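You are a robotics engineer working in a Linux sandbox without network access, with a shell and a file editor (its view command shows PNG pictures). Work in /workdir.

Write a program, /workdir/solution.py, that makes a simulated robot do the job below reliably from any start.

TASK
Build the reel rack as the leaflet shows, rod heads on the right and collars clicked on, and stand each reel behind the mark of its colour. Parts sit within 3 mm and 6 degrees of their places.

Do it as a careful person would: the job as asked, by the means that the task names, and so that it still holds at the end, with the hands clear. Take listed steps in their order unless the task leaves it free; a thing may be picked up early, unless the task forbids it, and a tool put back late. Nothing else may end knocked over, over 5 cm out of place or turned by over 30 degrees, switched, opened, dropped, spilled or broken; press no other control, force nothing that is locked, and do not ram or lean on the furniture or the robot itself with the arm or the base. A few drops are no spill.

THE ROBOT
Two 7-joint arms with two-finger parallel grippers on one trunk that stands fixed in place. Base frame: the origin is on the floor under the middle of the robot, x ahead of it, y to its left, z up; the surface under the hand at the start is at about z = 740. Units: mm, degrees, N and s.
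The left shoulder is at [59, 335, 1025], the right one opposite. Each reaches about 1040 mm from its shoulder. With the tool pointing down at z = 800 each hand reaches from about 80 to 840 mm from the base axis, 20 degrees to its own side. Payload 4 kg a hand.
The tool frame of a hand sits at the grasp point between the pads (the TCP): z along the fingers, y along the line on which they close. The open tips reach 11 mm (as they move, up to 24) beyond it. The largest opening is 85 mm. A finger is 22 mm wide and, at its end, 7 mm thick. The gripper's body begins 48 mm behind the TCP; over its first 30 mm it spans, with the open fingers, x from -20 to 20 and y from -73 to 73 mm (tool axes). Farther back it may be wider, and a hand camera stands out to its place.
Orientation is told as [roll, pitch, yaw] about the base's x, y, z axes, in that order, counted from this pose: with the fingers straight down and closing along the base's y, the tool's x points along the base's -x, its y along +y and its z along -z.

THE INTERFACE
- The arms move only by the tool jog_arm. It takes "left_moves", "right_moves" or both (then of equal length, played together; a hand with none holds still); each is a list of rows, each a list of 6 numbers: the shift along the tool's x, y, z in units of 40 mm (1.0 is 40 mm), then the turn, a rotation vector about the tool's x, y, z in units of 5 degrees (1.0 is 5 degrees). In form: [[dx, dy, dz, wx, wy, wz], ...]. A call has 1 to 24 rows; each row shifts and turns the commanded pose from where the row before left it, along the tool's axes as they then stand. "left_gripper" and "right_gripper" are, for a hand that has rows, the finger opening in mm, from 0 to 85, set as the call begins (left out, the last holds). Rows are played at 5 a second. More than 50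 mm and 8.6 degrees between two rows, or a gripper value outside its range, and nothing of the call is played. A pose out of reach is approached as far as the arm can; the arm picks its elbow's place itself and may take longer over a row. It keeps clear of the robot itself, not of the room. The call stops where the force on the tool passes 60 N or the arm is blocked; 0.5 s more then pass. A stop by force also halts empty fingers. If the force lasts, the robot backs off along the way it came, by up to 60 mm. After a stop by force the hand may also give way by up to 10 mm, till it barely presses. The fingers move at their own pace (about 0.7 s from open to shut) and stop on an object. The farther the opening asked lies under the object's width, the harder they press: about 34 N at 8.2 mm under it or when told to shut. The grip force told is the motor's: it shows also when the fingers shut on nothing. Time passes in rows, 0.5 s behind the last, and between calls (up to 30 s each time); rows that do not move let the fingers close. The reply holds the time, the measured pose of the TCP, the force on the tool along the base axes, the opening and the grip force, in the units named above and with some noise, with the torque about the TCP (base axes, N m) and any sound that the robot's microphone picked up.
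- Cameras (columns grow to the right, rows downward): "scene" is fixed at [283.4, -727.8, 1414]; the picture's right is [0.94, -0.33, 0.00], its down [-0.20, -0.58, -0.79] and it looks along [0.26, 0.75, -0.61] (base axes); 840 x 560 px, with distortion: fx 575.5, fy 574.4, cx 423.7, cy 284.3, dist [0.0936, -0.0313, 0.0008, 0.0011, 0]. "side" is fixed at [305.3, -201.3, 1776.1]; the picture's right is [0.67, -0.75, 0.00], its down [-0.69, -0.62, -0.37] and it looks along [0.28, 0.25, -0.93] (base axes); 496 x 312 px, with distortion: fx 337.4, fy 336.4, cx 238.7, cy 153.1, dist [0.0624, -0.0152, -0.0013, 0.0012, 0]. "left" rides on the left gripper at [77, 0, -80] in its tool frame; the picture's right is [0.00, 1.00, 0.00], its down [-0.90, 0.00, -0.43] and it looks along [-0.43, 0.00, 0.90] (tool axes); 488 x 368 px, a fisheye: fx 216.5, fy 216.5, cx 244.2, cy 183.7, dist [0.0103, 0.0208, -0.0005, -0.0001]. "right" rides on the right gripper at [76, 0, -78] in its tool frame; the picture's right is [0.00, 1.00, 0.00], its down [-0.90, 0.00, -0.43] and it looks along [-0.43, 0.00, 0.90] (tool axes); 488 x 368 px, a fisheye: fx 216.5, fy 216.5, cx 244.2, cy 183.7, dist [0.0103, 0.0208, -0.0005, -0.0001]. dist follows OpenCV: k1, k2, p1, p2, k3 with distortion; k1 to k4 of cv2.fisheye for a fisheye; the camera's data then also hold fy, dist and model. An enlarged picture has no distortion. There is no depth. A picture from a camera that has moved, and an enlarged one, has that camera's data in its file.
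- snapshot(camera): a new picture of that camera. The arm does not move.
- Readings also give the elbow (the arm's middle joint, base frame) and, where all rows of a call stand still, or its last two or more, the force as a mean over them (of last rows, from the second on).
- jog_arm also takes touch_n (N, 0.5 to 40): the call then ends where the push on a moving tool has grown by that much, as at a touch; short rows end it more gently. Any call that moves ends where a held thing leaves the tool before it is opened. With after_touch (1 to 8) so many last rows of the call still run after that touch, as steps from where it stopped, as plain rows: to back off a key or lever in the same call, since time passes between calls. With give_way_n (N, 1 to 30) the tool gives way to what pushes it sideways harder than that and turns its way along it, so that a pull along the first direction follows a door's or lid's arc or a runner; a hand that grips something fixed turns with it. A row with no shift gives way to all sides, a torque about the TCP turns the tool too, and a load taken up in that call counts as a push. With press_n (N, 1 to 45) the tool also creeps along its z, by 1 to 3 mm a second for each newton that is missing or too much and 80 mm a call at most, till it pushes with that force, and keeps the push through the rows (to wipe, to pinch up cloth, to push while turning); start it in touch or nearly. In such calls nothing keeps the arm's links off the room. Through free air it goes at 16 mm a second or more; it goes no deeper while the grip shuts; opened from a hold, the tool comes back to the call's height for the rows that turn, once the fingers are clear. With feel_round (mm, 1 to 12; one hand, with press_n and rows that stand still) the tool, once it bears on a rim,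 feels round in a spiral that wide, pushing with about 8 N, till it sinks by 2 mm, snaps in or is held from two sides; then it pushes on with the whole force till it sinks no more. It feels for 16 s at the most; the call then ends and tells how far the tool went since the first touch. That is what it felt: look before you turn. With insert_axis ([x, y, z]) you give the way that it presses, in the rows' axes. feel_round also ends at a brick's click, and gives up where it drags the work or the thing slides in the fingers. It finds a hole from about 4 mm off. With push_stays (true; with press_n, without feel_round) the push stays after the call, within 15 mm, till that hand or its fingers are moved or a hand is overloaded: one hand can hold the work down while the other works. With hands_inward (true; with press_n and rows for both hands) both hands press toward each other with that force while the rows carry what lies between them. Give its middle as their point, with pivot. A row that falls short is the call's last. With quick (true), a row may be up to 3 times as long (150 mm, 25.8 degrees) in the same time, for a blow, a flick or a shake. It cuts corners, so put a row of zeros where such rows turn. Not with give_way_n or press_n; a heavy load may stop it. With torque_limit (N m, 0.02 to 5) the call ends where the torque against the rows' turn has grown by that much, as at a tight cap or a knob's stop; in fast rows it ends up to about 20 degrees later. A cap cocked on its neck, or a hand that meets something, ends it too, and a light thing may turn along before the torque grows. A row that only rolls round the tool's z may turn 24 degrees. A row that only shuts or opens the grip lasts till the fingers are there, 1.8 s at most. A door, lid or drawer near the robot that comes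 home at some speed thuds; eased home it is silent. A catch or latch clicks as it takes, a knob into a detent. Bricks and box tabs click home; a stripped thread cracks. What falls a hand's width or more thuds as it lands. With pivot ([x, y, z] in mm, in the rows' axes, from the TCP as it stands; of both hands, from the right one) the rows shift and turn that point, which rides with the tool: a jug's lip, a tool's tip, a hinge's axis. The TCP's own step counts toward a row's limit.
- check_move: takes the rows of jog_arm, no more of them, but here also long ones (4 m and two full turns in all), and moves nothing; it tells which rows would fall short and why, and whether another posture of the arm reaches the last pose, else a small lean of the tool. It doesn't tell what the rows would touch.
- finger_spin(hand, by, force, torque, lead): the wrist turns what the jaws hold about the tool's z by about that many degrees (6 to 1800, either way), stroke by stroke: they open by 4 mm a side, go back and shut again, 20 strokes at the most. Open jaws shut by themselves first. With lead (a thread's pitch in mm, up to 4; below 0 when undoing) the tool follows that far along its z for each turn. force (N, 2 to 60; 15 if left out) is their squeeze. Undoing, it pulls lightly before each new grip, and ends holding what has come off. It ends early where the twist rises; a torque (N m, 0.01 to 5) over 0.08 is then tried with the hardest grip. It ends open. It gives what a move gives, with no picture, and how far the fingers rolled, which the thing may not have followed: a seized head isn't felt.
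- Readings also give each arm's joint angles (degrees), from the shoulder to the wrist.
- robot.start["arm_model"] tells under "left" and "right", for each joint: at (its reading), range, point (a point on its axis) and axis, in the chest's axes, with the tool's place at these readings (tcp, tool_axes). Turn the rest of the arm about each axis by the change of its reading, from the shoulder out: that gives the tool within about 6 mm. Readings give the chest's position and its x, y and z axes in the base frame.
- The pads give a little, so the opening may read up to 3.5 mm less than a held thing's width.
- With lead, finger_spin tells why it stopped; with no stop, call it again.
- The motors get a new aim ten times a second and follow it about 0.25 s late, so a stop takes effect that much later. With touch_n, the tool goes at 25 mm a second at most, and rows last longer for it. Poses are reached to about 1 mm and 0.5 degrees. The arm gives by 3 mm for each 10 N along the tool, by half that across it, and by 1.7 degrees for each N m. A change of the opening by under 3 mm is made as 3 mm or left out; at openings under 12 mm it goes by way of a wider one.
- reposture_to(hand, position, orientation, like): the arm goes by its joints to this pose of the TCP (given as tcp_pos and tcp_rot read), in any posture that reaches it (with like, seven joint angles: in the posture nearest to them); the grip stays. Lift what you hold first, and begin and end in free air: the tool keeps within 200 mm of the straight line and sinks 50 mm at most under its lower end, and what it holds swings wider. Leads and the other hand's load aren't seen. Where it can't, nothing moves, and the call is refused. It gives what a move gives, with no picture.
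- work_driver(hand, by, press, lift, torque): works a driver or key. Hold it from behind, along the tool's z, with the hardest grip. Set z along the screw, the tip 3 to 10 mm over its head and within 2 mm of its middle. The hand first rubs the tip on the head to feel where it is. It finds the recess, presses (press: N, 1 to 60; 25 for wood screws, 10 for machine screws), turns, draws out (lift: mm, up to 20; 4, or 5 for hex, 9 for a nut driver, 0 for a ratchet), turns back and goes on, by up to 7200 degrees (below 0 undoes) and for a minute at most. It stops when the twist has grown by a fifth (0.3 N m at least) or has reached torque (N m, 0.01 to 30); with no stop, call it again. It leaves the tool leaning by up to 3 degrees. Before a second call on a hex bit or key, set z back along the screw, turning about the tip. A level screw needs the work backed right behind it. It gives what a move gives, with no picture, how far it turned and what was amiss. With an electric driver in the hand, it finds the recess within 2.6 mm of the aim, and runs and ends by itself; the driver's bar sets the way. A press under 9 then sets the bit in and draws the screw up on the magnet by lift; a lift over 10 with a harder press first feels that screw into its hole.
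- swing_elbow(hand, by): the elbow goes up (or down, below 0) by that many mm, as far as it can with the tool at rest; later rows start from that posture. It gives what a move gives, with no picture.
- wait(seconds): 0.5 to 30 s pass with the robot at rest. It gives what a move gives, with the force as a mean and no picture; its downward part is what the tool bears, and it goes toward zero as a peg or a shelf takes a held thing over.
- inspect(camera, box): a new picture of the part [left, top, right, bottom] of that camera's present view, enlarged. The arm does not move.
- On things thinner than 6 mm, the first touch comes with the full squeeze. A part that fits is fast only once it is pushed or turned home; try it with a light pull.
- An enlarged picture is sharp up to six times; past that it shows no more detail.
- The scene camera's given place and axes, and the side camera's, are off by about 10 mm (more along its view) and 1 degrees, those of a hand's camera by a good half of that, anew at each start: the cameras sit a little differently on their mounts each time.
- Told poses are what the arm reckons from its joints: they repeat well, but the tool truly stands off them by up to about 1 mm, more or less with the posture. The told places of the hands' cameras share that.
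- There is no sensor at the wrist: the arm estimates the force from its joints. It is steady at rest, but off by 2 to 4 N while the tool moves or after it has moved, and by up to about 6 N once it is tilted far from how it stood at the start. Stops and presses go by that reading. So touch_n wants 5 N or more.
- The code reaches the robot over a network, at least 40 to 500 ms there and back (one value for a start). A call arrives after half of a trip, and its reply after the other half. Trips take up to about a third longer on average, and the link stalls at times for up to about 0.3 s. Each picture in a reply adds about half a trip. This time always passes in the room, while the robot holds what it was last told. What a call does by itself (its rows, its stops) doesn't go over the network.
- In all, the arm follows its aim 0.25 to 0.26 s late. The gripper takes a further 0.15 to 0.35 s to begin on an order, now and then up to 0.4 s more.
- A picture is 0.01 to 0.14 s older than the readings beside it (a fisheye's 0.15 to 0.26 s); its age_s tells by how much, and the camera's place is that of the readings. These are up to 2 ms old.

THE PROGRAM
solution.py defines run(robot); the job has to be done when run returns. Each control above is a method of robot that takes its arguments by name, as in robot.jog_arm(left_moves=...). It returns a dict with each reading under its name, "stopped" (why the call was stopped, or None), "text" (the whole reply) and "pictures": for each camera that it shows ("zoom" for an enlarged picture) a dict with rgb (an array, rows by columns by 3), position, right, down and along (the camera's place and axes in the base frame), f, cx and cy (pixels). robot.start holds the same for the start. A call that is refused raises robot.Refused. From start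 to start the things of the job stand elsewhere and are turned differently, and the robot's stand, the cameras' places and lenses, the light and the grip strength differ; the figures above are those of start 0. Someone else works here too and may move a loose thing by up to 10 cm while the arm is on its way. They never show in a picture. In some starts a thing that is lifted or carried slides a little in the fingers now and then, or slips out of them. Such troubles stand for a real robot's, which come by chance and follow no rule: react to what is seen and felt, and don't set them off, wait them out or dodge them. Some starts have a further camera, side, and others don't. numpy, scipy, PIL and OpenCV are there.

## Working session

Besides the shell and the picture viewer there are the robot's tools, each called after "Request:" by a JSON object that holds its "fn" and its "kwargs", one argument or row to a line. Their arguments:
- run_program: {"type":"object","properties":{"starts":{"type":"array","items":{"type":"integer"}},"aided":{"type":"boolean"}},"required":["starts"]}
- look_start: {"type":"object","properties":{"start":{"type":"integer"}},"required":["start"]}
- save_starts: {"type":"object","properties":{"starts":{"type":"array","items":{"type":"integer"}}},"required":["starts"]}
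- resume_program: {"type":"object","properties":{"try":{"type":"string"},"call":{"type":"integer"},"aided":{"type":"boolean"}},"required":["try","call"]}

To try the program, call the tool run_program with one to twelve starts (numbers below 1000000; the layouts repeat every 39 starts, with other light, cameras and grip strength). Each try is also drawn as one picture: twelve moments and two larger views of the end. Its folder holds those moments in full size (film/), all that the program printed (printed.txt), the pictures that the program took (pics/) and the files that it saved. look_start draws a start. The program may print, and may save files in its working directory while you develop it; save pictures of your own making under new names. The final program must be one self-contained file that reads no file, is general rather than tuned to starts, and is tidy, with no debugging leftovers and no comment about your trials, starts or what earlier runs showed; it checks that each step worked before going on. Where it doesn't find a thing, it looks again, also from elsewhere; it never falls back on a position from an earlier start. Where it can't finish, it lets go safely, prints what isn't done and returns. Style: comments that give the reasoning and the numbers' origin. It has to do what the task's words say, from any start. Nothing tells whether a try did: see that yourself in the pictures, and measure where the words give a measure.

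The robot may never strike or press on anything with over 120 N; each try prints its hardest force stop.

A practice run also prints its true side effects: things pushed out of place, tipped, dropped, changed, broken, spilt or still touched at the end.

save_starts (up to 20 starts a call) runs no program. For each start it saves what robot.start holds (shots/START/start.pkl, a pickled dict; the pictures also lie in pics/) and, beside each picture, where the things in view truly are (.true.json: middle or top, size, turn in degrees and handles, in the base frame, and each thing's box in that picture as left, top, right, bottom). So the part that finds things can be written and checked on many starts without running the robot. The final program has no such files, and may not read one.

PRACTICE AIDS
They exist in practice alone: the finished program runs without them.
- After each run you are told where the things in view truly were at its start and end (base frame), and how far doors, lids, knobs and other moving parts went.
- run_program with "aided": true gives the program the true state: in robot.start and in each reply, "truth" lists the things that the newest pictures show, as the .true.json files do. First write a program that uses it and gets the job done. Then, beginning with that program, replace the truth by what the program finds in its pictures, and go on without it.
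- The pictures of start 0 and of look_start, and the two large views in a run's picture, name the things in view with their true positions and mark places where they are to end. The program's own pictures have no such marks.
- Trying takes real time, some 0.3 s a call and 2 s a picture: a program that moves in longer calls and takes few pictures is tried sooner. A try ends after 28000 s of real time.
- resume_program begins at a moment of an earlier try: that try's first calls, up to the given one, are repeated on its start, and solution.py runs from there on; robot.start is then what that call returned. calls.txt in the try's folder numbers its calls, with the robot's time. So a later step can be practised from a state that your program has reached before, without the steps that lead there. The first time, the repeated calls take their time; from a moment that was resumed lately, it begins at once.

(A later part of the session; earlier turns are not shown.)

```bash
cd /workdir && cat src/80_job.py
```

```text
# ----------------------------------------------------------------------------
# Building the rack
# ----------------------------------------------------------------------------

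TRIES = 7  # for each step


class Job(Handler):
    def __init__(self, robot):
        super().__init__(robot)
        self.placed = self.checked = False
        self.retreat = None   # where a hand that is pushing a part home would draw back to
        self.clicked = set()  # the collars that were heard to snap
        self.suspects = []    # kinds and places of the parts that have to be looked for closely

    # ---- the base

    def rack_place(self):
        """A place before the robot, marks toward it, with room for the hands to bring rods and collars."""
        now = self.relief(14, without=self.rack)
        later = Relief(self.clutter, [part for part in self.loose if part.kind != "divider"], 6)
        footprint = grid(np.arange(-93, 94, 6), np.arange(-91, 59, 6), [1]).reshape(-1, 3)
        lanes = grid(np.arange(-160, 345, 6), np.arange(-60, 61, 6), [12]).reshape(-1, 3)
        spots = grid(np.arange(350, 560, 10), np.arange(-260, 60, 10), [TABLE]).reshape(-1, 3)
        for spot in spots[np.argsort(np.hypot(2 * (spots[:, 0] - 420), spots[:, 1] + 100))]:
            T = level(spot, -90)
            if now.clearance(apply(T, footprint)) > 0 and later.clearance(apply(T, lanes)) > 0:
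                return Part(self.rack.lie, T)
        raise Setback("there is no room to build the rack")

    def bring_base(self):
        places = [self.rack_place()]
        if not self.load and not self.pick(self.rack, lambda: self.plan(
                self.rack, GRIPS["base"], self.rig.hands, lambda load: self.laying(load, places))):
            raise Setback("there is no good grasp on the base")
        hand, laying = self.load.hand, self.laying(self.load, places)
        if laying is None:
            raise Setback("the base's place is out of reach")
        self.set_down(*laying)
        hand.set_grip(85)
        self.find_again(self.rack, self.look(hand, self.rack.points, 25))
        if apart(self.rack.T, places[0].T)[1] > 5:
            raise Setback("the base has turned in the fingers")
        self.placed = True

    # ---- fetching a part for its seat

    def seat_tool(self, load, seat, back=0.0):
        """The tool's pose that has the load so far before its seat."""
        tools = load.tools_for(self.rack.T @ seat.T, load.kind in ROUND)
        tool = max(tools, key=lambda T: T[:3, 0] @ self.rack.T[:3, :3] @ seat.camera)
        return shifted(tool, -back * self.rack.T[:3, :3] @ seat.way)

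    def suits(self, load, seat):
        """Whether the hand can put its load into the seat, and keeps off the rack with it."""
        hand, tool = load.hand, self.seat_tool(load, seat)
        return (hand.name == seat.hand and load.grip in GRIPS[seat.kind] and angle_between(tool[:3, 2], -Z) < 36
                and hand.can_take(tool) and hand.can_take(self.seat_tool(load, seat, seat.standoff))
                and not any(overlap(hand.body(tool, load.grip.width), body, 0.7) for body in self.assembly()))

    def plan_for(self, part, seat):
        return self.plan(part, GRIPS[part.kind], [getattr(self.rig, seat.hand)], lambda load: self.suits(load, seat))

    def plan_relay(self, part, places):
        grips = OTHER_GRIPS.get(part.kind, []) + GRIPS[part.kind]
        return self.plan(part, grips, self.rig.hands, lambda load: self.laying(load, places))

    def resting_places(self, part, seat, steps):
        """Free places where the part could lie so many steps from upright, and be taken on from there."""
        onward = self.resting_places(part, seat, steps - 1) if steps else None
        relief, places = self.relief(45, without=part), []
        spots = grid(np.arange(340, 640, 40), np.arange(-380, 380, 40), [TABLE]).reshape(-1, 3)
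        handy = (500, 110) if seat.hand == "left" else (540, -330)
        for spot in spots[np.argsort(np.linalg.norm(spots[:, :2] - handy, axis=1))][:40]:
            for yaw in heading((self.rack.T @ seat.T)[:3, 0]) + np.array([0, 45, -45, 90, -90, 135, -135, 180]):
                place = Part(LIES[part.kind][steps], level(spot, yaw))
                if (len(places) < 12 and relief.clearance(place.points + Z) > 0
                        and (self.plan_relay(place, onward) if steps else self.plan_for(place, seat))):
                    places.append(place)
        return places

    def fetch(self, seat):
        """Takes the nearest part for the seat. One that can't be taken as the seat needs is first laid on a free
        spot, and turned over on the way if it has fallen."""
        parts = sorted((part for part in self.loose if part.kind == seat.kind),
                       key=lambda part: (sum(np.linalg.norm(part.middle - miss) < 15 for miss in self.misses),
                                         np.hypot(*((part.middle - self.rack.middle)[:2] * [0.5, 1]))))
        if not parts:
            raise Setback(f"no {seat.kind} is in sight")
        for part in parts[:self.still_loose(seat.kind)]:
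            for _ in range(5):
                if self.pick(part, lambda: self.plan_for(part, seat)):
                    return
                places = self.resting_places(part, seat, max(part.lie.steps - 1, 0))
                if not self.pick(part, lambda: self.plan_relay(part, places)):
                    break
                tool, part = self.laying(self.load, places)
                self.set_down(tool, part)
        raise Setback(f"there is no good grasp on the {seat.kind}")

    def put_aside(self, seat):
        for steps in range(len(LIES[seat.kind])):
            laying = self.laying(self.load, self.resting_places(self.load.part, seat, steps))
            if laying:
                return self.set_down(*laying)
        raise Setback(f"there is no free spot for the {seat.kind}")

    # ---- putting a part into its seat

    def approach(self, seat):
        """Brings the load before its seat. Dividers and reels come from behind, in their own plane:
        if one slips there, it doesn't fall across the others."""
        load, hand = self.load, self.load.hand
        goal, relief = self.seat_tool(load, seat, seat.standoff), self.relief(8)
        for length in seat.lanes:
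            lane = length * self.rack.T[:3, 1]
            behind = shifted(goal, lane)
            if hand.can_take(behind, 6) and relief.clearance(apply(behind @ load.in_hand, load.shape.skin)) > HEADROOM:
                break
        else:
            return self.carry(goal)
        self.carry(behind)
        self.align([self.look(hand, apply(self.rack.T, PLATE), 0)])
        goal = self.seat_tool(load, seat, seat.standoff)
        self.make_room(hand, [goal])
        hand.move(shifted(goal, lane), goal, step=CARRY, rest=1)

    def measure(self, seat):
        """Finds the rack, and how the load lies in the fingers, in the same pictures of both hands."""
        load, hand, plate = self.load, self.load.hand, apply(self.rack.T, PLATE)
        self.rack.rest_at(self.rack.T)
        rack_before, load_before = self.rack.T, load.T
        views = [] if load.kind == "rod" else [self.look(hand, load.points) if load.kind == "collar" else self.look(hand, plate, 0)]
        reach = 90 if load.kind in COLOURS + ("guide",) else 70
        points = plate if load.kind == "collar" else apply(load.T, seat.leads).mean(0) + box([-reach, reach], [-reach, reach], [0])
        for eye in seat.eyes:
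            views.append(self.watch(self.rig.other(hand), points, self.rack.T[:3, :3] @ eye))
            views[-1].chain[0].sigma = ARM_ERROR * (1 if load.kind == "collar" else 2)
        rack_seen = fit([(view, self.rack) for view in views], (9, 6, 4, 2.5, 1.5, 1, 0.6))
        if load.kind == "rod":
            for view in views:
                view.screens = view.hands + self.loose
            T, gleam = locate_shaft(views, load.T)
            load.seen_at(T)
            load_seen = [2 * gleam]  # a gleam stands out by 0.4 or more
        else:
            showing = views[:1] if load.kind == "collar" else views  # from the other hand, the fingers hide a collar
            load.search(showing)
            load_seen = fit([(view, load) for view in showing] + [(view, self.rack) for view in views],
                            (1.5, 1, 0.6))[:len(showing)]
        LOG('measure', seat.name, np.round(rack_seen, 2), np.round(load_seen, 2), 'slide', twist(inv(load.chain[1].first) @ load.chain[1].T), 'rack', twist(inv(rack_before) @ self.rack.T))
        DRAW(views, [self.rack, load])
        if max(rack_seen) < 0.65 or min(load_seen) < 0.45:
            self.rack.rest_at(rack_before)
            load.seen_at(load_before)
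            raise Setback("the rack is not where it was" if max(rack_seen) < 0.65 else f"the {seat.name} is not held as it was")

    def line_up(self, seat):
        """Holds the load just before its seat, and corrects till the pictures ask for little more."""
        load, hand = self.load, self.load.hand
        if apart(hand.T, self.seat_tool(load, seat, seat.standoff))[0] > 15:
            self.approach(seat)
        for _ in range(3):
            self.measure(seat)
            if not self.suits(load, seat):
                raise Setback(f"the {seat.name} can't go in as it is held")
            goal = self.seat_tool(load, seat, seat.standoff)
            shift, angle = apart(hand.T, goal)
            hand.settle(goal, apply(load.in_hand, seat.leads))
            if shift < 5 and angle < 2.5:
                return
        raise Setback(f"the {seat.name} doesn't come to rest before its seat")

    def brace(self, seat):
        """Sets the free hand's fingers behind what the push would drive away: the left wall or the rod's head."""
        hand, out = self.rig.other(self.load.hand), self.rack.T[:3, :3] @ seat.way
        x, y, gap = (-WALL_OUTSIDE - 11.5, 0, 22) if seat.kind == "rod" else (WALL_OUTSIDE + HEAD_LENGTH + 11.5, seat.T[1, 3], 0)
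        tool = tool_down(apply(self.rack.T, (x, y, ROD_Z - 7 + finger_tip(gap))), heading(-out))
        self.travel(hand, shifted(tool, 22 * out), gap)
        hand.move(tool, step=3.0, rest=1, touch_n=GUARD)

    def push_home(self, seat):
        load, hand = self.load, self.load.hand
        tool, way = self.seat_tool(load, seat), self.rack.T[:3, :3] @ seat.way
        sideways = seat.way[2] == 0
        home = shifted(hand.aim, way * ((tool[:3, 3] - hand.aim[:3, 3]) @ way))

        def short():
            return (home[:3, 3] - hand.T[:3, 3]) @ way

        self.retreat = shifted(home, -seat.standoff * way)
        if sideways:
            self.brace(seat)
        hand.move(shifted(home, (3.5 if sideways else 1.5) * way), step=4.0, rest=1, touch_n=6 if load.kind in COLOURS else GUARD + 3)
        LOG('short %.1f' % short(), 'side', twist(inv(tool) @ hand.T))
        if load.kind not in ROUND and 4 < short() < 12:  # it stands on the slot's rim or on the pegs
            hand.move(rest=2, press_n=12, feel_round=3, insert_axis=(way @ hand.aim[:3, :3]).tolist(), pressing=True)
            hand.resync()
            LOG('felt round, short %.1f' % short(), 'side', twist(inv(tool) @ hand.T))
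        if short() > (8 if load.kind == "collar" else 4):
            raise Setback(f"the {seat.name} did not go in")
        if load.kind == "collar":
            self.click_on(way)
            self.clicked.add(seat.name)
        elif load.kind not in ROUND:
            hand.move(shifted(hand.aim, 8 * way), hand.aim, step=1.5, pressing=True)  # about 20 N
        LOG('pushed %.1f' % short())
        self.retreat = None
        self.release()
        if sideways:
            other = self.rig.other(hand)
            other.move(shifted(other.T, 15 * way), step=SLOW)

    def click_on(self, way):
        """Squeezes the collar and the rod together between both hands. It snaps at about 26 N, and the arms give
        by 6 mm for each 10 N."""
        left, right = self.rig.hands
        slack = {left: left.aim, right: right.aim}
        for depth in range(11, 28, 4):
            self.rig.move_both([shifted(slack[left], depth * way)], [shifted(slack[right], -depth * way)], 2.0, rest=2, pressing=True)
            snapped = "snap" in str(self.rig.reading.get("heard"))
            LOG('squeeze', depth, left.read("force"), right.read("force"), snapped)
            if snapped or abs(left.read("force") @ way) > 40:
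                break
        self.rig.move_both([slack[left]], [slack[right]], SLOW, rest=1, pressing=True)
        if not snapped:
            raise Setback("the collar did not click")

    def sits(self, seat, views):
        """Whether aligned pictures show the seat's part in it; None if they show too little of that place."""
        body = Body(SHAPES[seat.kind], Link(self.rack.T), Link(seat.T, [2] * 6))
        for view in views:
            view.screens = view.hands + [self.rack] + [other for other in self.fitted.values() if other.seat is not seat]
        views = [view for view in views if len(visible_edges(view, body)[0]) > 12]
        if not views:
            return None
        agreements = fit([(view, body) for view in views])
        LOG('sits', seat.name, np.round(agreements, 2), twist(inv(seat.T) @ body.chain[1].T), 'true', TRUE(seat.kind, body.middle))
        DRAW(views, [self.rack, body])
        return bool(max(agreements) > 0.5 and (seat.holds(body.chain[1].T) or seat.name in self.clicked))

    def fill(self, seat):
        if self.load and not self.suits(self.load, seat):
            self.put_aside(seat)
        if self.load is None:
            self.fetch(seat)
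        load, hand = self.load, self.load.hand
        depth, *off = apply(inv(self.rack.T @ seat.T), load.T[:3, 3])
        if seat.way[2] == 0 and -depth < seat.standoff - 11 and np.hypot(*off) < 12:
            hand.move(self.seat_tool(load, seat, -depth), step=2.0, rest=1, pressing=True)  # it is already part way in
        else:
            self.line_up(seat)
        self.push_home(seat)
        hand.set_grip(85)
        points = Fitted(seat, self.rack).points
        views = [self.look(hand, np.vstack([points, self.rack.points]), 0)]
        if seat.way[2]:
            views.append(self.look(self.rig.other(hand), points, 25))
        for view in views:
            view.screens.append(Fitted(seat, self.rack))
        self.align(views)
        if not self.sits(seat, views):
            raise Setback(f"the {seat.name} does not sit right")
        self.fitted[seat.name] = Fitted(seat, self.rack)

    def check_rack(self):
        """Looks at the rack from both sides, and gives the seats whose parts have left them."""
        points = np.vstack([body.points for body in self.assembly()])
        views = [self.watch(hand, points, self.rack.T[:3, :3] @ (-0.6 * hand.side, -0.3, 1), (350, 400, 450))
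                 for hand in self.rig.hands]
        self.align(views)
        locked = any(body.kind == "rod" for body in self.fitted.values())  # then the dividers can't come out
        return [body.seat for body in self.fitted.values()
                if not (locked and body.kind == "divider") and self.sits(body.seat, views) is False]

    def finish(self):
        if self.check_rack():
            raise Setback("a part has left its seat")
        self.checked = True

    # ---- getting over setbacks

    def withdraw(self):
        """Gets both hands out from between things. A part that is still held stays in the fingers."""
        if self.load and not self.load.hand.pinching:
            self.load = None
        if self.in_work and not self.load and self.in_work.kind != "base":
            self.suspects.append((self.in_work.kind, self.in_work.middle))
            self.in_work = None
        for hand in self.rig.hands:
            hand.resync()
        for hand in self.rig.hands:
            if self.load and self.load.hand is hand:
                if self.retreat is not None:
                    hand.move(self.retreat, step=SLOW, rest=1)
            elif hand.T[2, 3] < TABLE + 200:
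                if hand.pinching:
                    hand.set_grip(hand.gap + 8)
                hand.move(hand.within_reach(backed_off(hand.aim, 40), hand.aim[:3, 3]), step=2 * SLOW)
        self.retreat = None

    def recover(self, seat, count):
        """After the first setback with a part in hand, only the rack is looked for; after the second, the part is
        laid down. Without a load, the whole table is looked at afresh."""
        self.withdraw()
        if self.load and seat:
            other = self.rig.other(self.load.hand)
            self.park(other)
            self.follow_rack([self.watch(other, self.rack.points, (0, 0.6 * other.side, 1), (400, 450, 500), 110)])
            if count % 2 == 0:
                self.put_aside(seat)
                self.withdraw()
        if self.load or not self.rack:
            return
        views = self.wide_views(thorough=count > 1)
        table = self.survey(views)
        if self.fitted:
            for gone in self.check_rack():
                self.suspects.append((gone.kind, self.fitted.pop(gone.name).middle))
        for kind, site in self.suspects[-3:]:
            self.account_for(kind, site)
        self.suspects = [(kind, site) for kind, site in self.suspects[-3:] if self.missing(kind)]
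        self.clutter = table.clutter(self.assembly() + self.loose)

    def missing(self, kind):
        return sum(part.kind == kind for part in self.loose) < self.still_loose(kind)

    def account_for(self, kind, site):
        """Looks closely for a part that was last seen at the site. It may have fallen into its seat."""
        nearest = min((part.middle for part in self.loose if part.kind == kind), default=site,
                      key=lambda middle: np.linalg.norm((middle - site)[:2]))
        if not self.missing(kind) and np.linalg.norm((nearest - site)[:2]) < 150:
            site = nearest
        for part in self.study(kind, site):
            self.loose = [other for other in self.loose if other.kind != kind or not overlap(part, other, 3.0)]
            seats = [seat for seat in SEATS if seat.kind == kind and seat.name not in self.fitted
                     and seat.holds(inv(self.rack.T) @ part.T) and (kind != "collar" or seat.name in self.clicked)]
            if seats:
                self.fitted[seats[0].name] = Fitted(seats[0], self.rack)
            elif self.missing(kind) or kind == "collar":
                self.loose.append(part)

    def next_step(self):
        """The name, the seat and the method of what is to be done next, or None."""
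        if self.rack is None:
            return "finding the parts", None, self.calibrate
        if not self.placed:
            return "placing the base", None, self.bring_base
        for seat in SEATS:
            if seat.name not in self.fitted:
                return seat.name, seat, lambda: self.fill(seat)
        return None if self.checked else ("the last check", None, self.finish)

    def build(self):
        setbacks, shaken = collections.Counter(), False
        while step := self.next_step():
            name, seat, method = step
            try:
                if shaken:
                    self.recover(seat, setbacks[name])
                else:
                    SAVE(self, name)
                    method()
                    self.in_work = None
                shaken = False
            except Setback as setback:
                print(f"{name}: {setback}")
                LOG('SETBACK', name, setback)
                setbacks[name] += 1
                shaken = True
                self.disturbed.add(seat.kind if seat else "base")
                if setbacks[name] == TRIES:
                    return

    def leave(self):
        """Lowers whatever is still held till it touches, lets go, and takes both hands away."""
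        self.withdraw()
        if self.load:
            hand = self.load.hand
            hand.move(shifted(hand.aim, Z * (TABLE - self.load.points[:, 2].min())), step=3.0, touch_n=GUARD)
            self.release()
        for hand in self.rig.hands:
            self.park(hand)


def run(robot):
    job = Job(robot)
    try:
        job.build()
    finally:
        try:
            job.leave()
        except Setback as setback:
            print(f"the hands could not be taken away: {setback}")
    undone = [seat.name for seat in SEATS if seat.name not in job.fitted] + ["the last check"] * (not job.checked)
    print("Not done: " + ", ".join(undone) if undone else "The rack is built and the reels stand in it.")
```

```bash
cd /workdir && cat src/20_shape.py src/30_parts.py src/55_table.py
```

```text
# ----------------------------------------------------------------------------
# Shapes: sampled edges to match with pictures, and convex solids that hide them
# ----------------------------------------------------------------------------

class Shape:
    """Each edge sample has a place, a direction, the way out of the region that it bounds,
    the normals of the two faces that meet there, and the 'tone' which is higher inside."""

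    def __init__(self, spacing=3.0):
        self.spacing = spacing
        self.samples = np.zeros((0, 16))
        self.tones = np.zeros(0, "U8")
        self.solids = []
        self.skin = np.zeros((0, 3))  # points along all solids' edges and across their faces

    def edge(self, a, b, out, n1, n2, tone, outline_only=False):
        a, b = np.asarray(a, float), np.asarray(b, float)
        n = max(1, int(round(np.linalg.norm(b - a) / self.spacing)))
        at = a + np.outer((np.arange(n) + 0.5) / n, b - a)
        rest = np.r_[unit(b - a), unit(out), unit(n1), unit(n2), outline_only]
        self.samples = np.vstack([self.samples, np.c_[at, np.tile(rest, (n, 1))]])
        self.tones = np.r_[self.tones, [tone] * n]

    def patch(self, corners, normal, tone):
        """The rim of a convex patch in a face: a mark, a hole, a slot or the face itself."""
        corners = np.asarray(corners, float)
        for a, b in zip(corners, np.roll(corners, -1, 0)):
            out = np.cross(b - a, normal)
            self.edge(a, b, out * np.sign(out @ (a - corners.mean(0))), normal, normal, tone)

    def solid(self, corners, tone=None):
        """The convex hull of the corners; with a tone, its outline is matched as well."""
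        corners = np.asarray(corners, float).reshape(-1, 3)
        hull = ConvexHull(corners)
        self.solids.append((np.unique(hull.equations.round(5), axis=0), corners))
        skin = [self.skin]
        for i, (triangle, others) in enumerate(zip(hull.simplices, hull.neighbors)):
            for k, j in enumerate(others):
                n1, n2 = hull.equations[i, :3], hull.equations[j, :3]
                a, b = corners[np.delete(triangle, k)]
                if i < j:
                    skin.append(np.linspace(a, b, 2 + int(np.linalg.norm(b - a) / 6)))
                    if tone and n1 @ n2 < 0.9999:
                        self.edge(a, b, n1 + n2, n1, n2, tone, outline_only=True)
        self.skin = np.unique(np.vstack(skin).round(2), axis=0)

    def facing(self, eyes):
        """For each eye, which samples it would see if nothing stood in the way."""
        s = self.samples
        rays = np.asarray(eyes)[..., None, :] - s[:, :3]
        front1, front2 = (rays * s[:, 9:12]).sum(-1), (rays * s[:, 12:15]).sum(-1)
        return np.where(s[:, 15] > 0, (front1 > 0) != (front2 > 0), front1 > 0.15 * np.linalg.norm(rays, axis=-1))

    def contains(self, points, margin):
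        """Which points lie in a solid, grown by the margin."""
        return np.any([(points @ planes[:, :3].T + planes[:, 3] < margin).all(-1) for planes, _ in self.solids], 0)

    def hides(self, points, eye, margin):
        """Which points lie behind a solid, grown by the margin, as seen from the eye."""
        hidden = np.zeros(len(points), bool)
        for planes, _ in self.solids:
            start = points @ planes[:, :3].T + planes[:, 3] - margin
            rate = (eye - points) @ planes[:, :3].T
            cross = -start / np.where(np.abs(rate) < 1e-9, 1e-9, rate)
            enter = np.where(rate < 0, cross, 0).max(1)
            leave = np.where(rate >= 0, cross, 1).min(1)
            hidden |= np.maximum(enter, 0) < np.minimum(leave, 1)
        return hidden


def box(xs, ys, zs):
    return grid(xs, ys, zs).reshape(-1, 3)


def rectangle(x, y, z, half_x, half_y):
    return [(x + i * half_x, y + j * half_y, z) for i, j in ((-1, -1), (1, -1), (1, 1), (-1, 1))]


def ring(x, radius, y=0.0, z=0.0, n=24):
    """A regular polygon round an axis that runs along x."""
    a = np.arange(n) * 2 * np.pi / n
    return np.c_[np.full(n, float(x)), y + radius * np.cos(a), z + radius * np.sin(a)]


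# ----------------------------------------------------------------------------
# The kit and the hand. Sizes were measured by fitting these shapes to close pictures.
# ----------------------------------------------------------------------------

TABLE = 740.0  # the table top's height, from the task's description

# The rack's axes: x to the right and y to the back, seen with the marks in front; the origin lies
# on the table under the middle slot.
PLATE_TOP, SLOT_FLOOR, WALL_TOP, WALL_OUTSIDE = 18.0, 10.0, 46.0, 93.0
PITCH = 36.7                                   # from slot to slot, and from mark to mark
SLOTS = PITCH * np.arange(-2, 3)
BAYS = PITCH * np.arange(-1.5, 2)
MARK_Y, PEG_Y, PEG_TOP = -82.7, -66.0, 28.3
HOLE_Y, HOLE_Z, HOLE_RADIUS = 34.0, 35.0, 4.4
DIVIDER_HEIGHT = 62.0
ROD_RADIUS, ROD_LENGTH, HEAD_RADIUS, HEAD_LENGTH, ROD_REST_Z = 4.0, 199.0, 8.9, 17.8, 18.0
ROD_Z = 33.5                                   # a rod lies at the bottom of its holes
COLLAR_LENGTH, COLLAR_RADIUS, COLLAR_FLAT = 16.6, 10.0, 8.65
COLLAR_SEAM = -3.45                            # a fine line round the collar, nearer to its closed end
GUIDE_HEIGHT, TOOTH = 19.8, 17.0
REEL_RADIUS, REEL_WIDTH, TOTE_FLOOR = 51.0, 20.0, 2.0
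COLOURS = ("green", "red", "blue", "yellow")


def make_base():
    shape = Shape(4.0)
    shape.solid(box([-93, 93], [-91, 58], [3, PLATE_TOP]))
    shape.patch(rectangle(0, -16.5, PLATE_TOP, 93, 74.5), Z, "light")
    for x in SLOTS:
        shape.patch(rectangle(x, 0, PLATE_TOP, 6.6, 52.65), Z, "dark")
    for x, colour in zip(BAYS, COLOURS):
        shape.patch(rectangle(x, MARK_Y, PLATE_TOP, 13.9, 6.35), Z, colour)
    for side in (-1, 1):
        shape.solid(box([side * 83.1, side * WALL_OUTSIDE], [-50, 50], [PLATE_TOP, WALL_TOP]))
        for x, out in ((side * 83.1, -side * X), (side * WALL_OUTSIDE, side * X)):
            shape.edge((x, -46, WALL_TOP), (x, 46, WALL_TOP), out, Z, Z, "light")
            for y in (-HOLE_Y, HOLE_Y):
                shape.patch(ring(x, HOLE_RADIUS, y, HOLE_Z, 12), out, "dark")
    return shape


def make_divider():
    """x across its thickness, y along it, z up from the middle of its foot; its edges are bevelled."""
    shape = Shape(3.0)
    shape.solid([(face * (6 - 0.7 * (1 - inset)), end * (y - 0.6 * inset), z + rise * inset)
                 for face in (-1, 1) for end in (-1, 1) for inset in (0, 1)
                 for y, z, rise in ((52, 0, 0.6), (52, 39.5, -0.3), (26.3, DIVIDER_HEIGHT, -0.6))], "dark")
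    return shape


def make_rod():
    """x from under the head to the tip. The shaft mirrors the table at its rim, and looks thinner than 8 mm."""
    shape = Shape(2.0)
    shape.solid([ring(-HEAD_LENGTH, HEAD_RADIUS), ring(0, HEAD_RADIUS)], "orange")
    shape.spacing = 4.0
    shape.solid([ring(x, r, n=12) for x, r in ((-1, 3.6), (ROD_LENGTH - 6.4, 3.6), (ROD_LENGTH, 1.5))], "steel")
    return shape


def make_collar():
    """x along its axis toward the open end; two of its six corners point along y."""
    shape = Shape(1.5)
    shape.solid([ring(side * COLLAR_LENGTH / 2, COLLAR_RADIUS, n=6) for side in (-1, 1)], "orange")
    return shape


def make_guide():
    """x along it, z up from the middle of its foot; it has a tooth before each divider."""
    shape = Shape(3.0)
    shape.solid(box([-81.3, 81.3], [-6.8, 6.8], [0, 11.8]), "grey")
    for x in SLOTS:  # a tooth's root lies within the bar, so that it adds no edges
        shape.solid(rectangle(x, 0, GUIDE_HEIGHT, TOOTH / 2, 6.8) + rectangle(x, 0, 9, 7.7, 6.5), "grey")
    return shape


def make_reel(colour):
    """x along its axis: two coloured flanges with the black tape between them."""
    shape = Shape(4.0)
    for side in (-1, 1):
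        shape.solid([ring(side * x, REEL_RADIUS, n=48) for x in (REEL_WIDTH / 2 - 1.5, REEL_WIDTH / 2)], colour)
    shape.solid([ring(side * 8, 47.0) for side in (-1, 1)])
    return shape


SHAPES = {"base": make_base(), "divider": make_divider(), "rod": make_rod(), "collar": make_collar(),
          "guide": make_guide(), **{colour: make_reel(colour) for colour in COLOURS}}


def finger_tip(gap):
    """How far the tips reach beyond the TCP: each finger swings on a 57.5 mm link, 11 mm at full opening."""
    return np.sqrt(57.5 ** 2 - (gap / 2 - 5.6) ** 2) - 33.3


@functools.cache
def make_hand(gap, camera=True):
    """The hand in the tool's axes, with its fingers so many whole mm apart."""
    shape, tip, pad = Shape(), finger_tip(gap), gap / 2
    for side in (-1, 1):
        shape.solid(box([-11, 11], side * np.array([pad, pad + 7]), [tip - 38, tip]))
        shape.solid(box([-7.5, 7.5], side * np.array([pad + 7, pad + 13.5]), [tip - 42, tip - 7]))
        shape.solid(np.r_[box([-14, 14], side * np.array([pad, pad + 14]), [tip - 38]),  # knuckle
                          box([-14, 14], [side * (pad + 32)], [tip - 47]),
                          box([-20, 20], side * np.array([5, 73]), [-85, -72])])
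    shape.solid(box([-20, 20], [-22, 22], [-75, -48]))     # palm
    shape.solid(box([-62, 42], [-44, 44], [-300, -68]))    # body and wrist
    if camera:
        shape.solid(box([42, 110], [-25, 25], [-220, -62]))
    return shape


# ----------------------------------------------------------------------------
# What else stands on the table
# ----------------------------------------------------------------------------

MAP_CORNER, MAP_SIZE, MAP_CELL = np.array([200, -720]), np.array([840, 1440]), 4
LOW_CLUTTER = 30.0   # the tote and the rods' rest are no higher
LEAFLET_SLOPE = 2.3  # the leaflets lean back by 25 degrees or more


class Survey:
    """What some wide pictures show of the table."""

    def __init__(self, views):
        self.views = views
        self.cells = grid(*(np.arange(0, size, MAP_CELL) + low + MAP_CELL / 2
                            for low, size in zip(MAP_CORNER, MAP_SIZE)), [TABLE])[:, :, 0]
        bare = self.highest(lambda view: view.mask("table") * (1 - view.silhouette(view.hands, 2.0))) > 0.9
        patches, _ = ndimage.label(ndimage.binary_opening(bare, np.ones((2, 2))))
        self.bare = patches == np.bincount(patches[patches > 0], minlength=1).argmax()

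    def highest(self, image_of):
        """For each cell, the highest value that the views' images have there."""
        return np.max([view.mapped(image_of(view), self.cells[0, 0], self.cells.shape, MAP_CELL) for view in self.views], 0)

    def parts(self, lies, count, earlier, known):
        """The best parts in these lies. Drawings on a leaflet lie far from bare table, the tote's walls
        close to a reel, and a rod's head looks like a collar."""
        depth, parts = ndimage.distance_transform_edt(~self.bare) * MAP_CELL, []
        for part in find(lies, self.views, WORK_AREA, count + 5, earlier):
            cell = ((part.middle[:2] - MAP_CORNER) // MAP_CELL).astype(int).clip(0, np.array(depth.shape) - 1)
            if (part.merit > FAR_MERIT[part.kind] and (part.kind in COLOURS or depth[tuple(cell)] < 40)
                    and not any(overlap(part, other, 6 if other.kind in COLOURS + ("rod",) else -2) for other in known)):
                parts.append(part)
        return parts[:count + 8 * (lies[0].kind == "collar")]  # another kit's pulleys may pass for collars

    def clutter(self, parts):
        """A height map of what is neither bare table nor a part: low at its rim, rising inward like a leaflet."""
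        behind_part = self.highest(lambda view: view.silhouette(parts, 4.0)) > 0
        shown = self.highest(lambda view: 1 - view.silhouette(parts + view.hands, 4.0)) > 0.99
        clutter = ndimage.binary_opening(~self.bare & (shown | ~behind_part), np.ones((2, 2)))
        tall = clutter & (self.cells[..., 0] > WORK_AREA[0, 0] + 100)
        for part in parts:
            if part.kind in COLOURS:
                tall &= np.linalg.norm(self.cells[..., :2] - part.middle[:2], axis=-1) > 70  # the tote
        rise = LEAFLET_SLOPE * MAP_CELL * ndimage.distance_transform_edt(tall)
        top = TABLE + clutter * np.maximum(LOW_CLUTTER, np.minimum(rise, 300))
        return top.repeat(MAP_CELL, 0).repeat(MAP_CELL, 1).astype(np.float32)


class Relief:
    """The height of the clutter and of some bodies, in cells of 1 mm, widened by a margin."""

    def __init__(self, clutter, bodies, margin):
        top = np.zeros_like(clutter)
        solids = [apply(body.T, corners) for body in bodies for _, corners in body.shape.solids]
        for corners in sorted(solids, key=lambda corners: corners[:, 2].max()):
            outline = ((corners[:, :2] - MAP_CORNER - 0.5)[:, ::-1] * 16).astype(np.int32)
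            cv2.fillConvexPoly(top, cv2.convexHull(outline), corners[:, 2].max(), shift=4)
        self.top = cv2.dilate(np.maximum(top, clutter), np.ones((2 * margin + 1,) * 2, np.uint8))

    def clearance(self, points):
        """For each set of points, how far the lowest is above what lies under it."""
        cells = (points[..., :2] - MAP_CORNER).astype(int).clip(0, MAP_SIZE - 1)
        return (points[..., 2] - self.top[cells[..., 0], cells[..., 1]]).min(-1)
```

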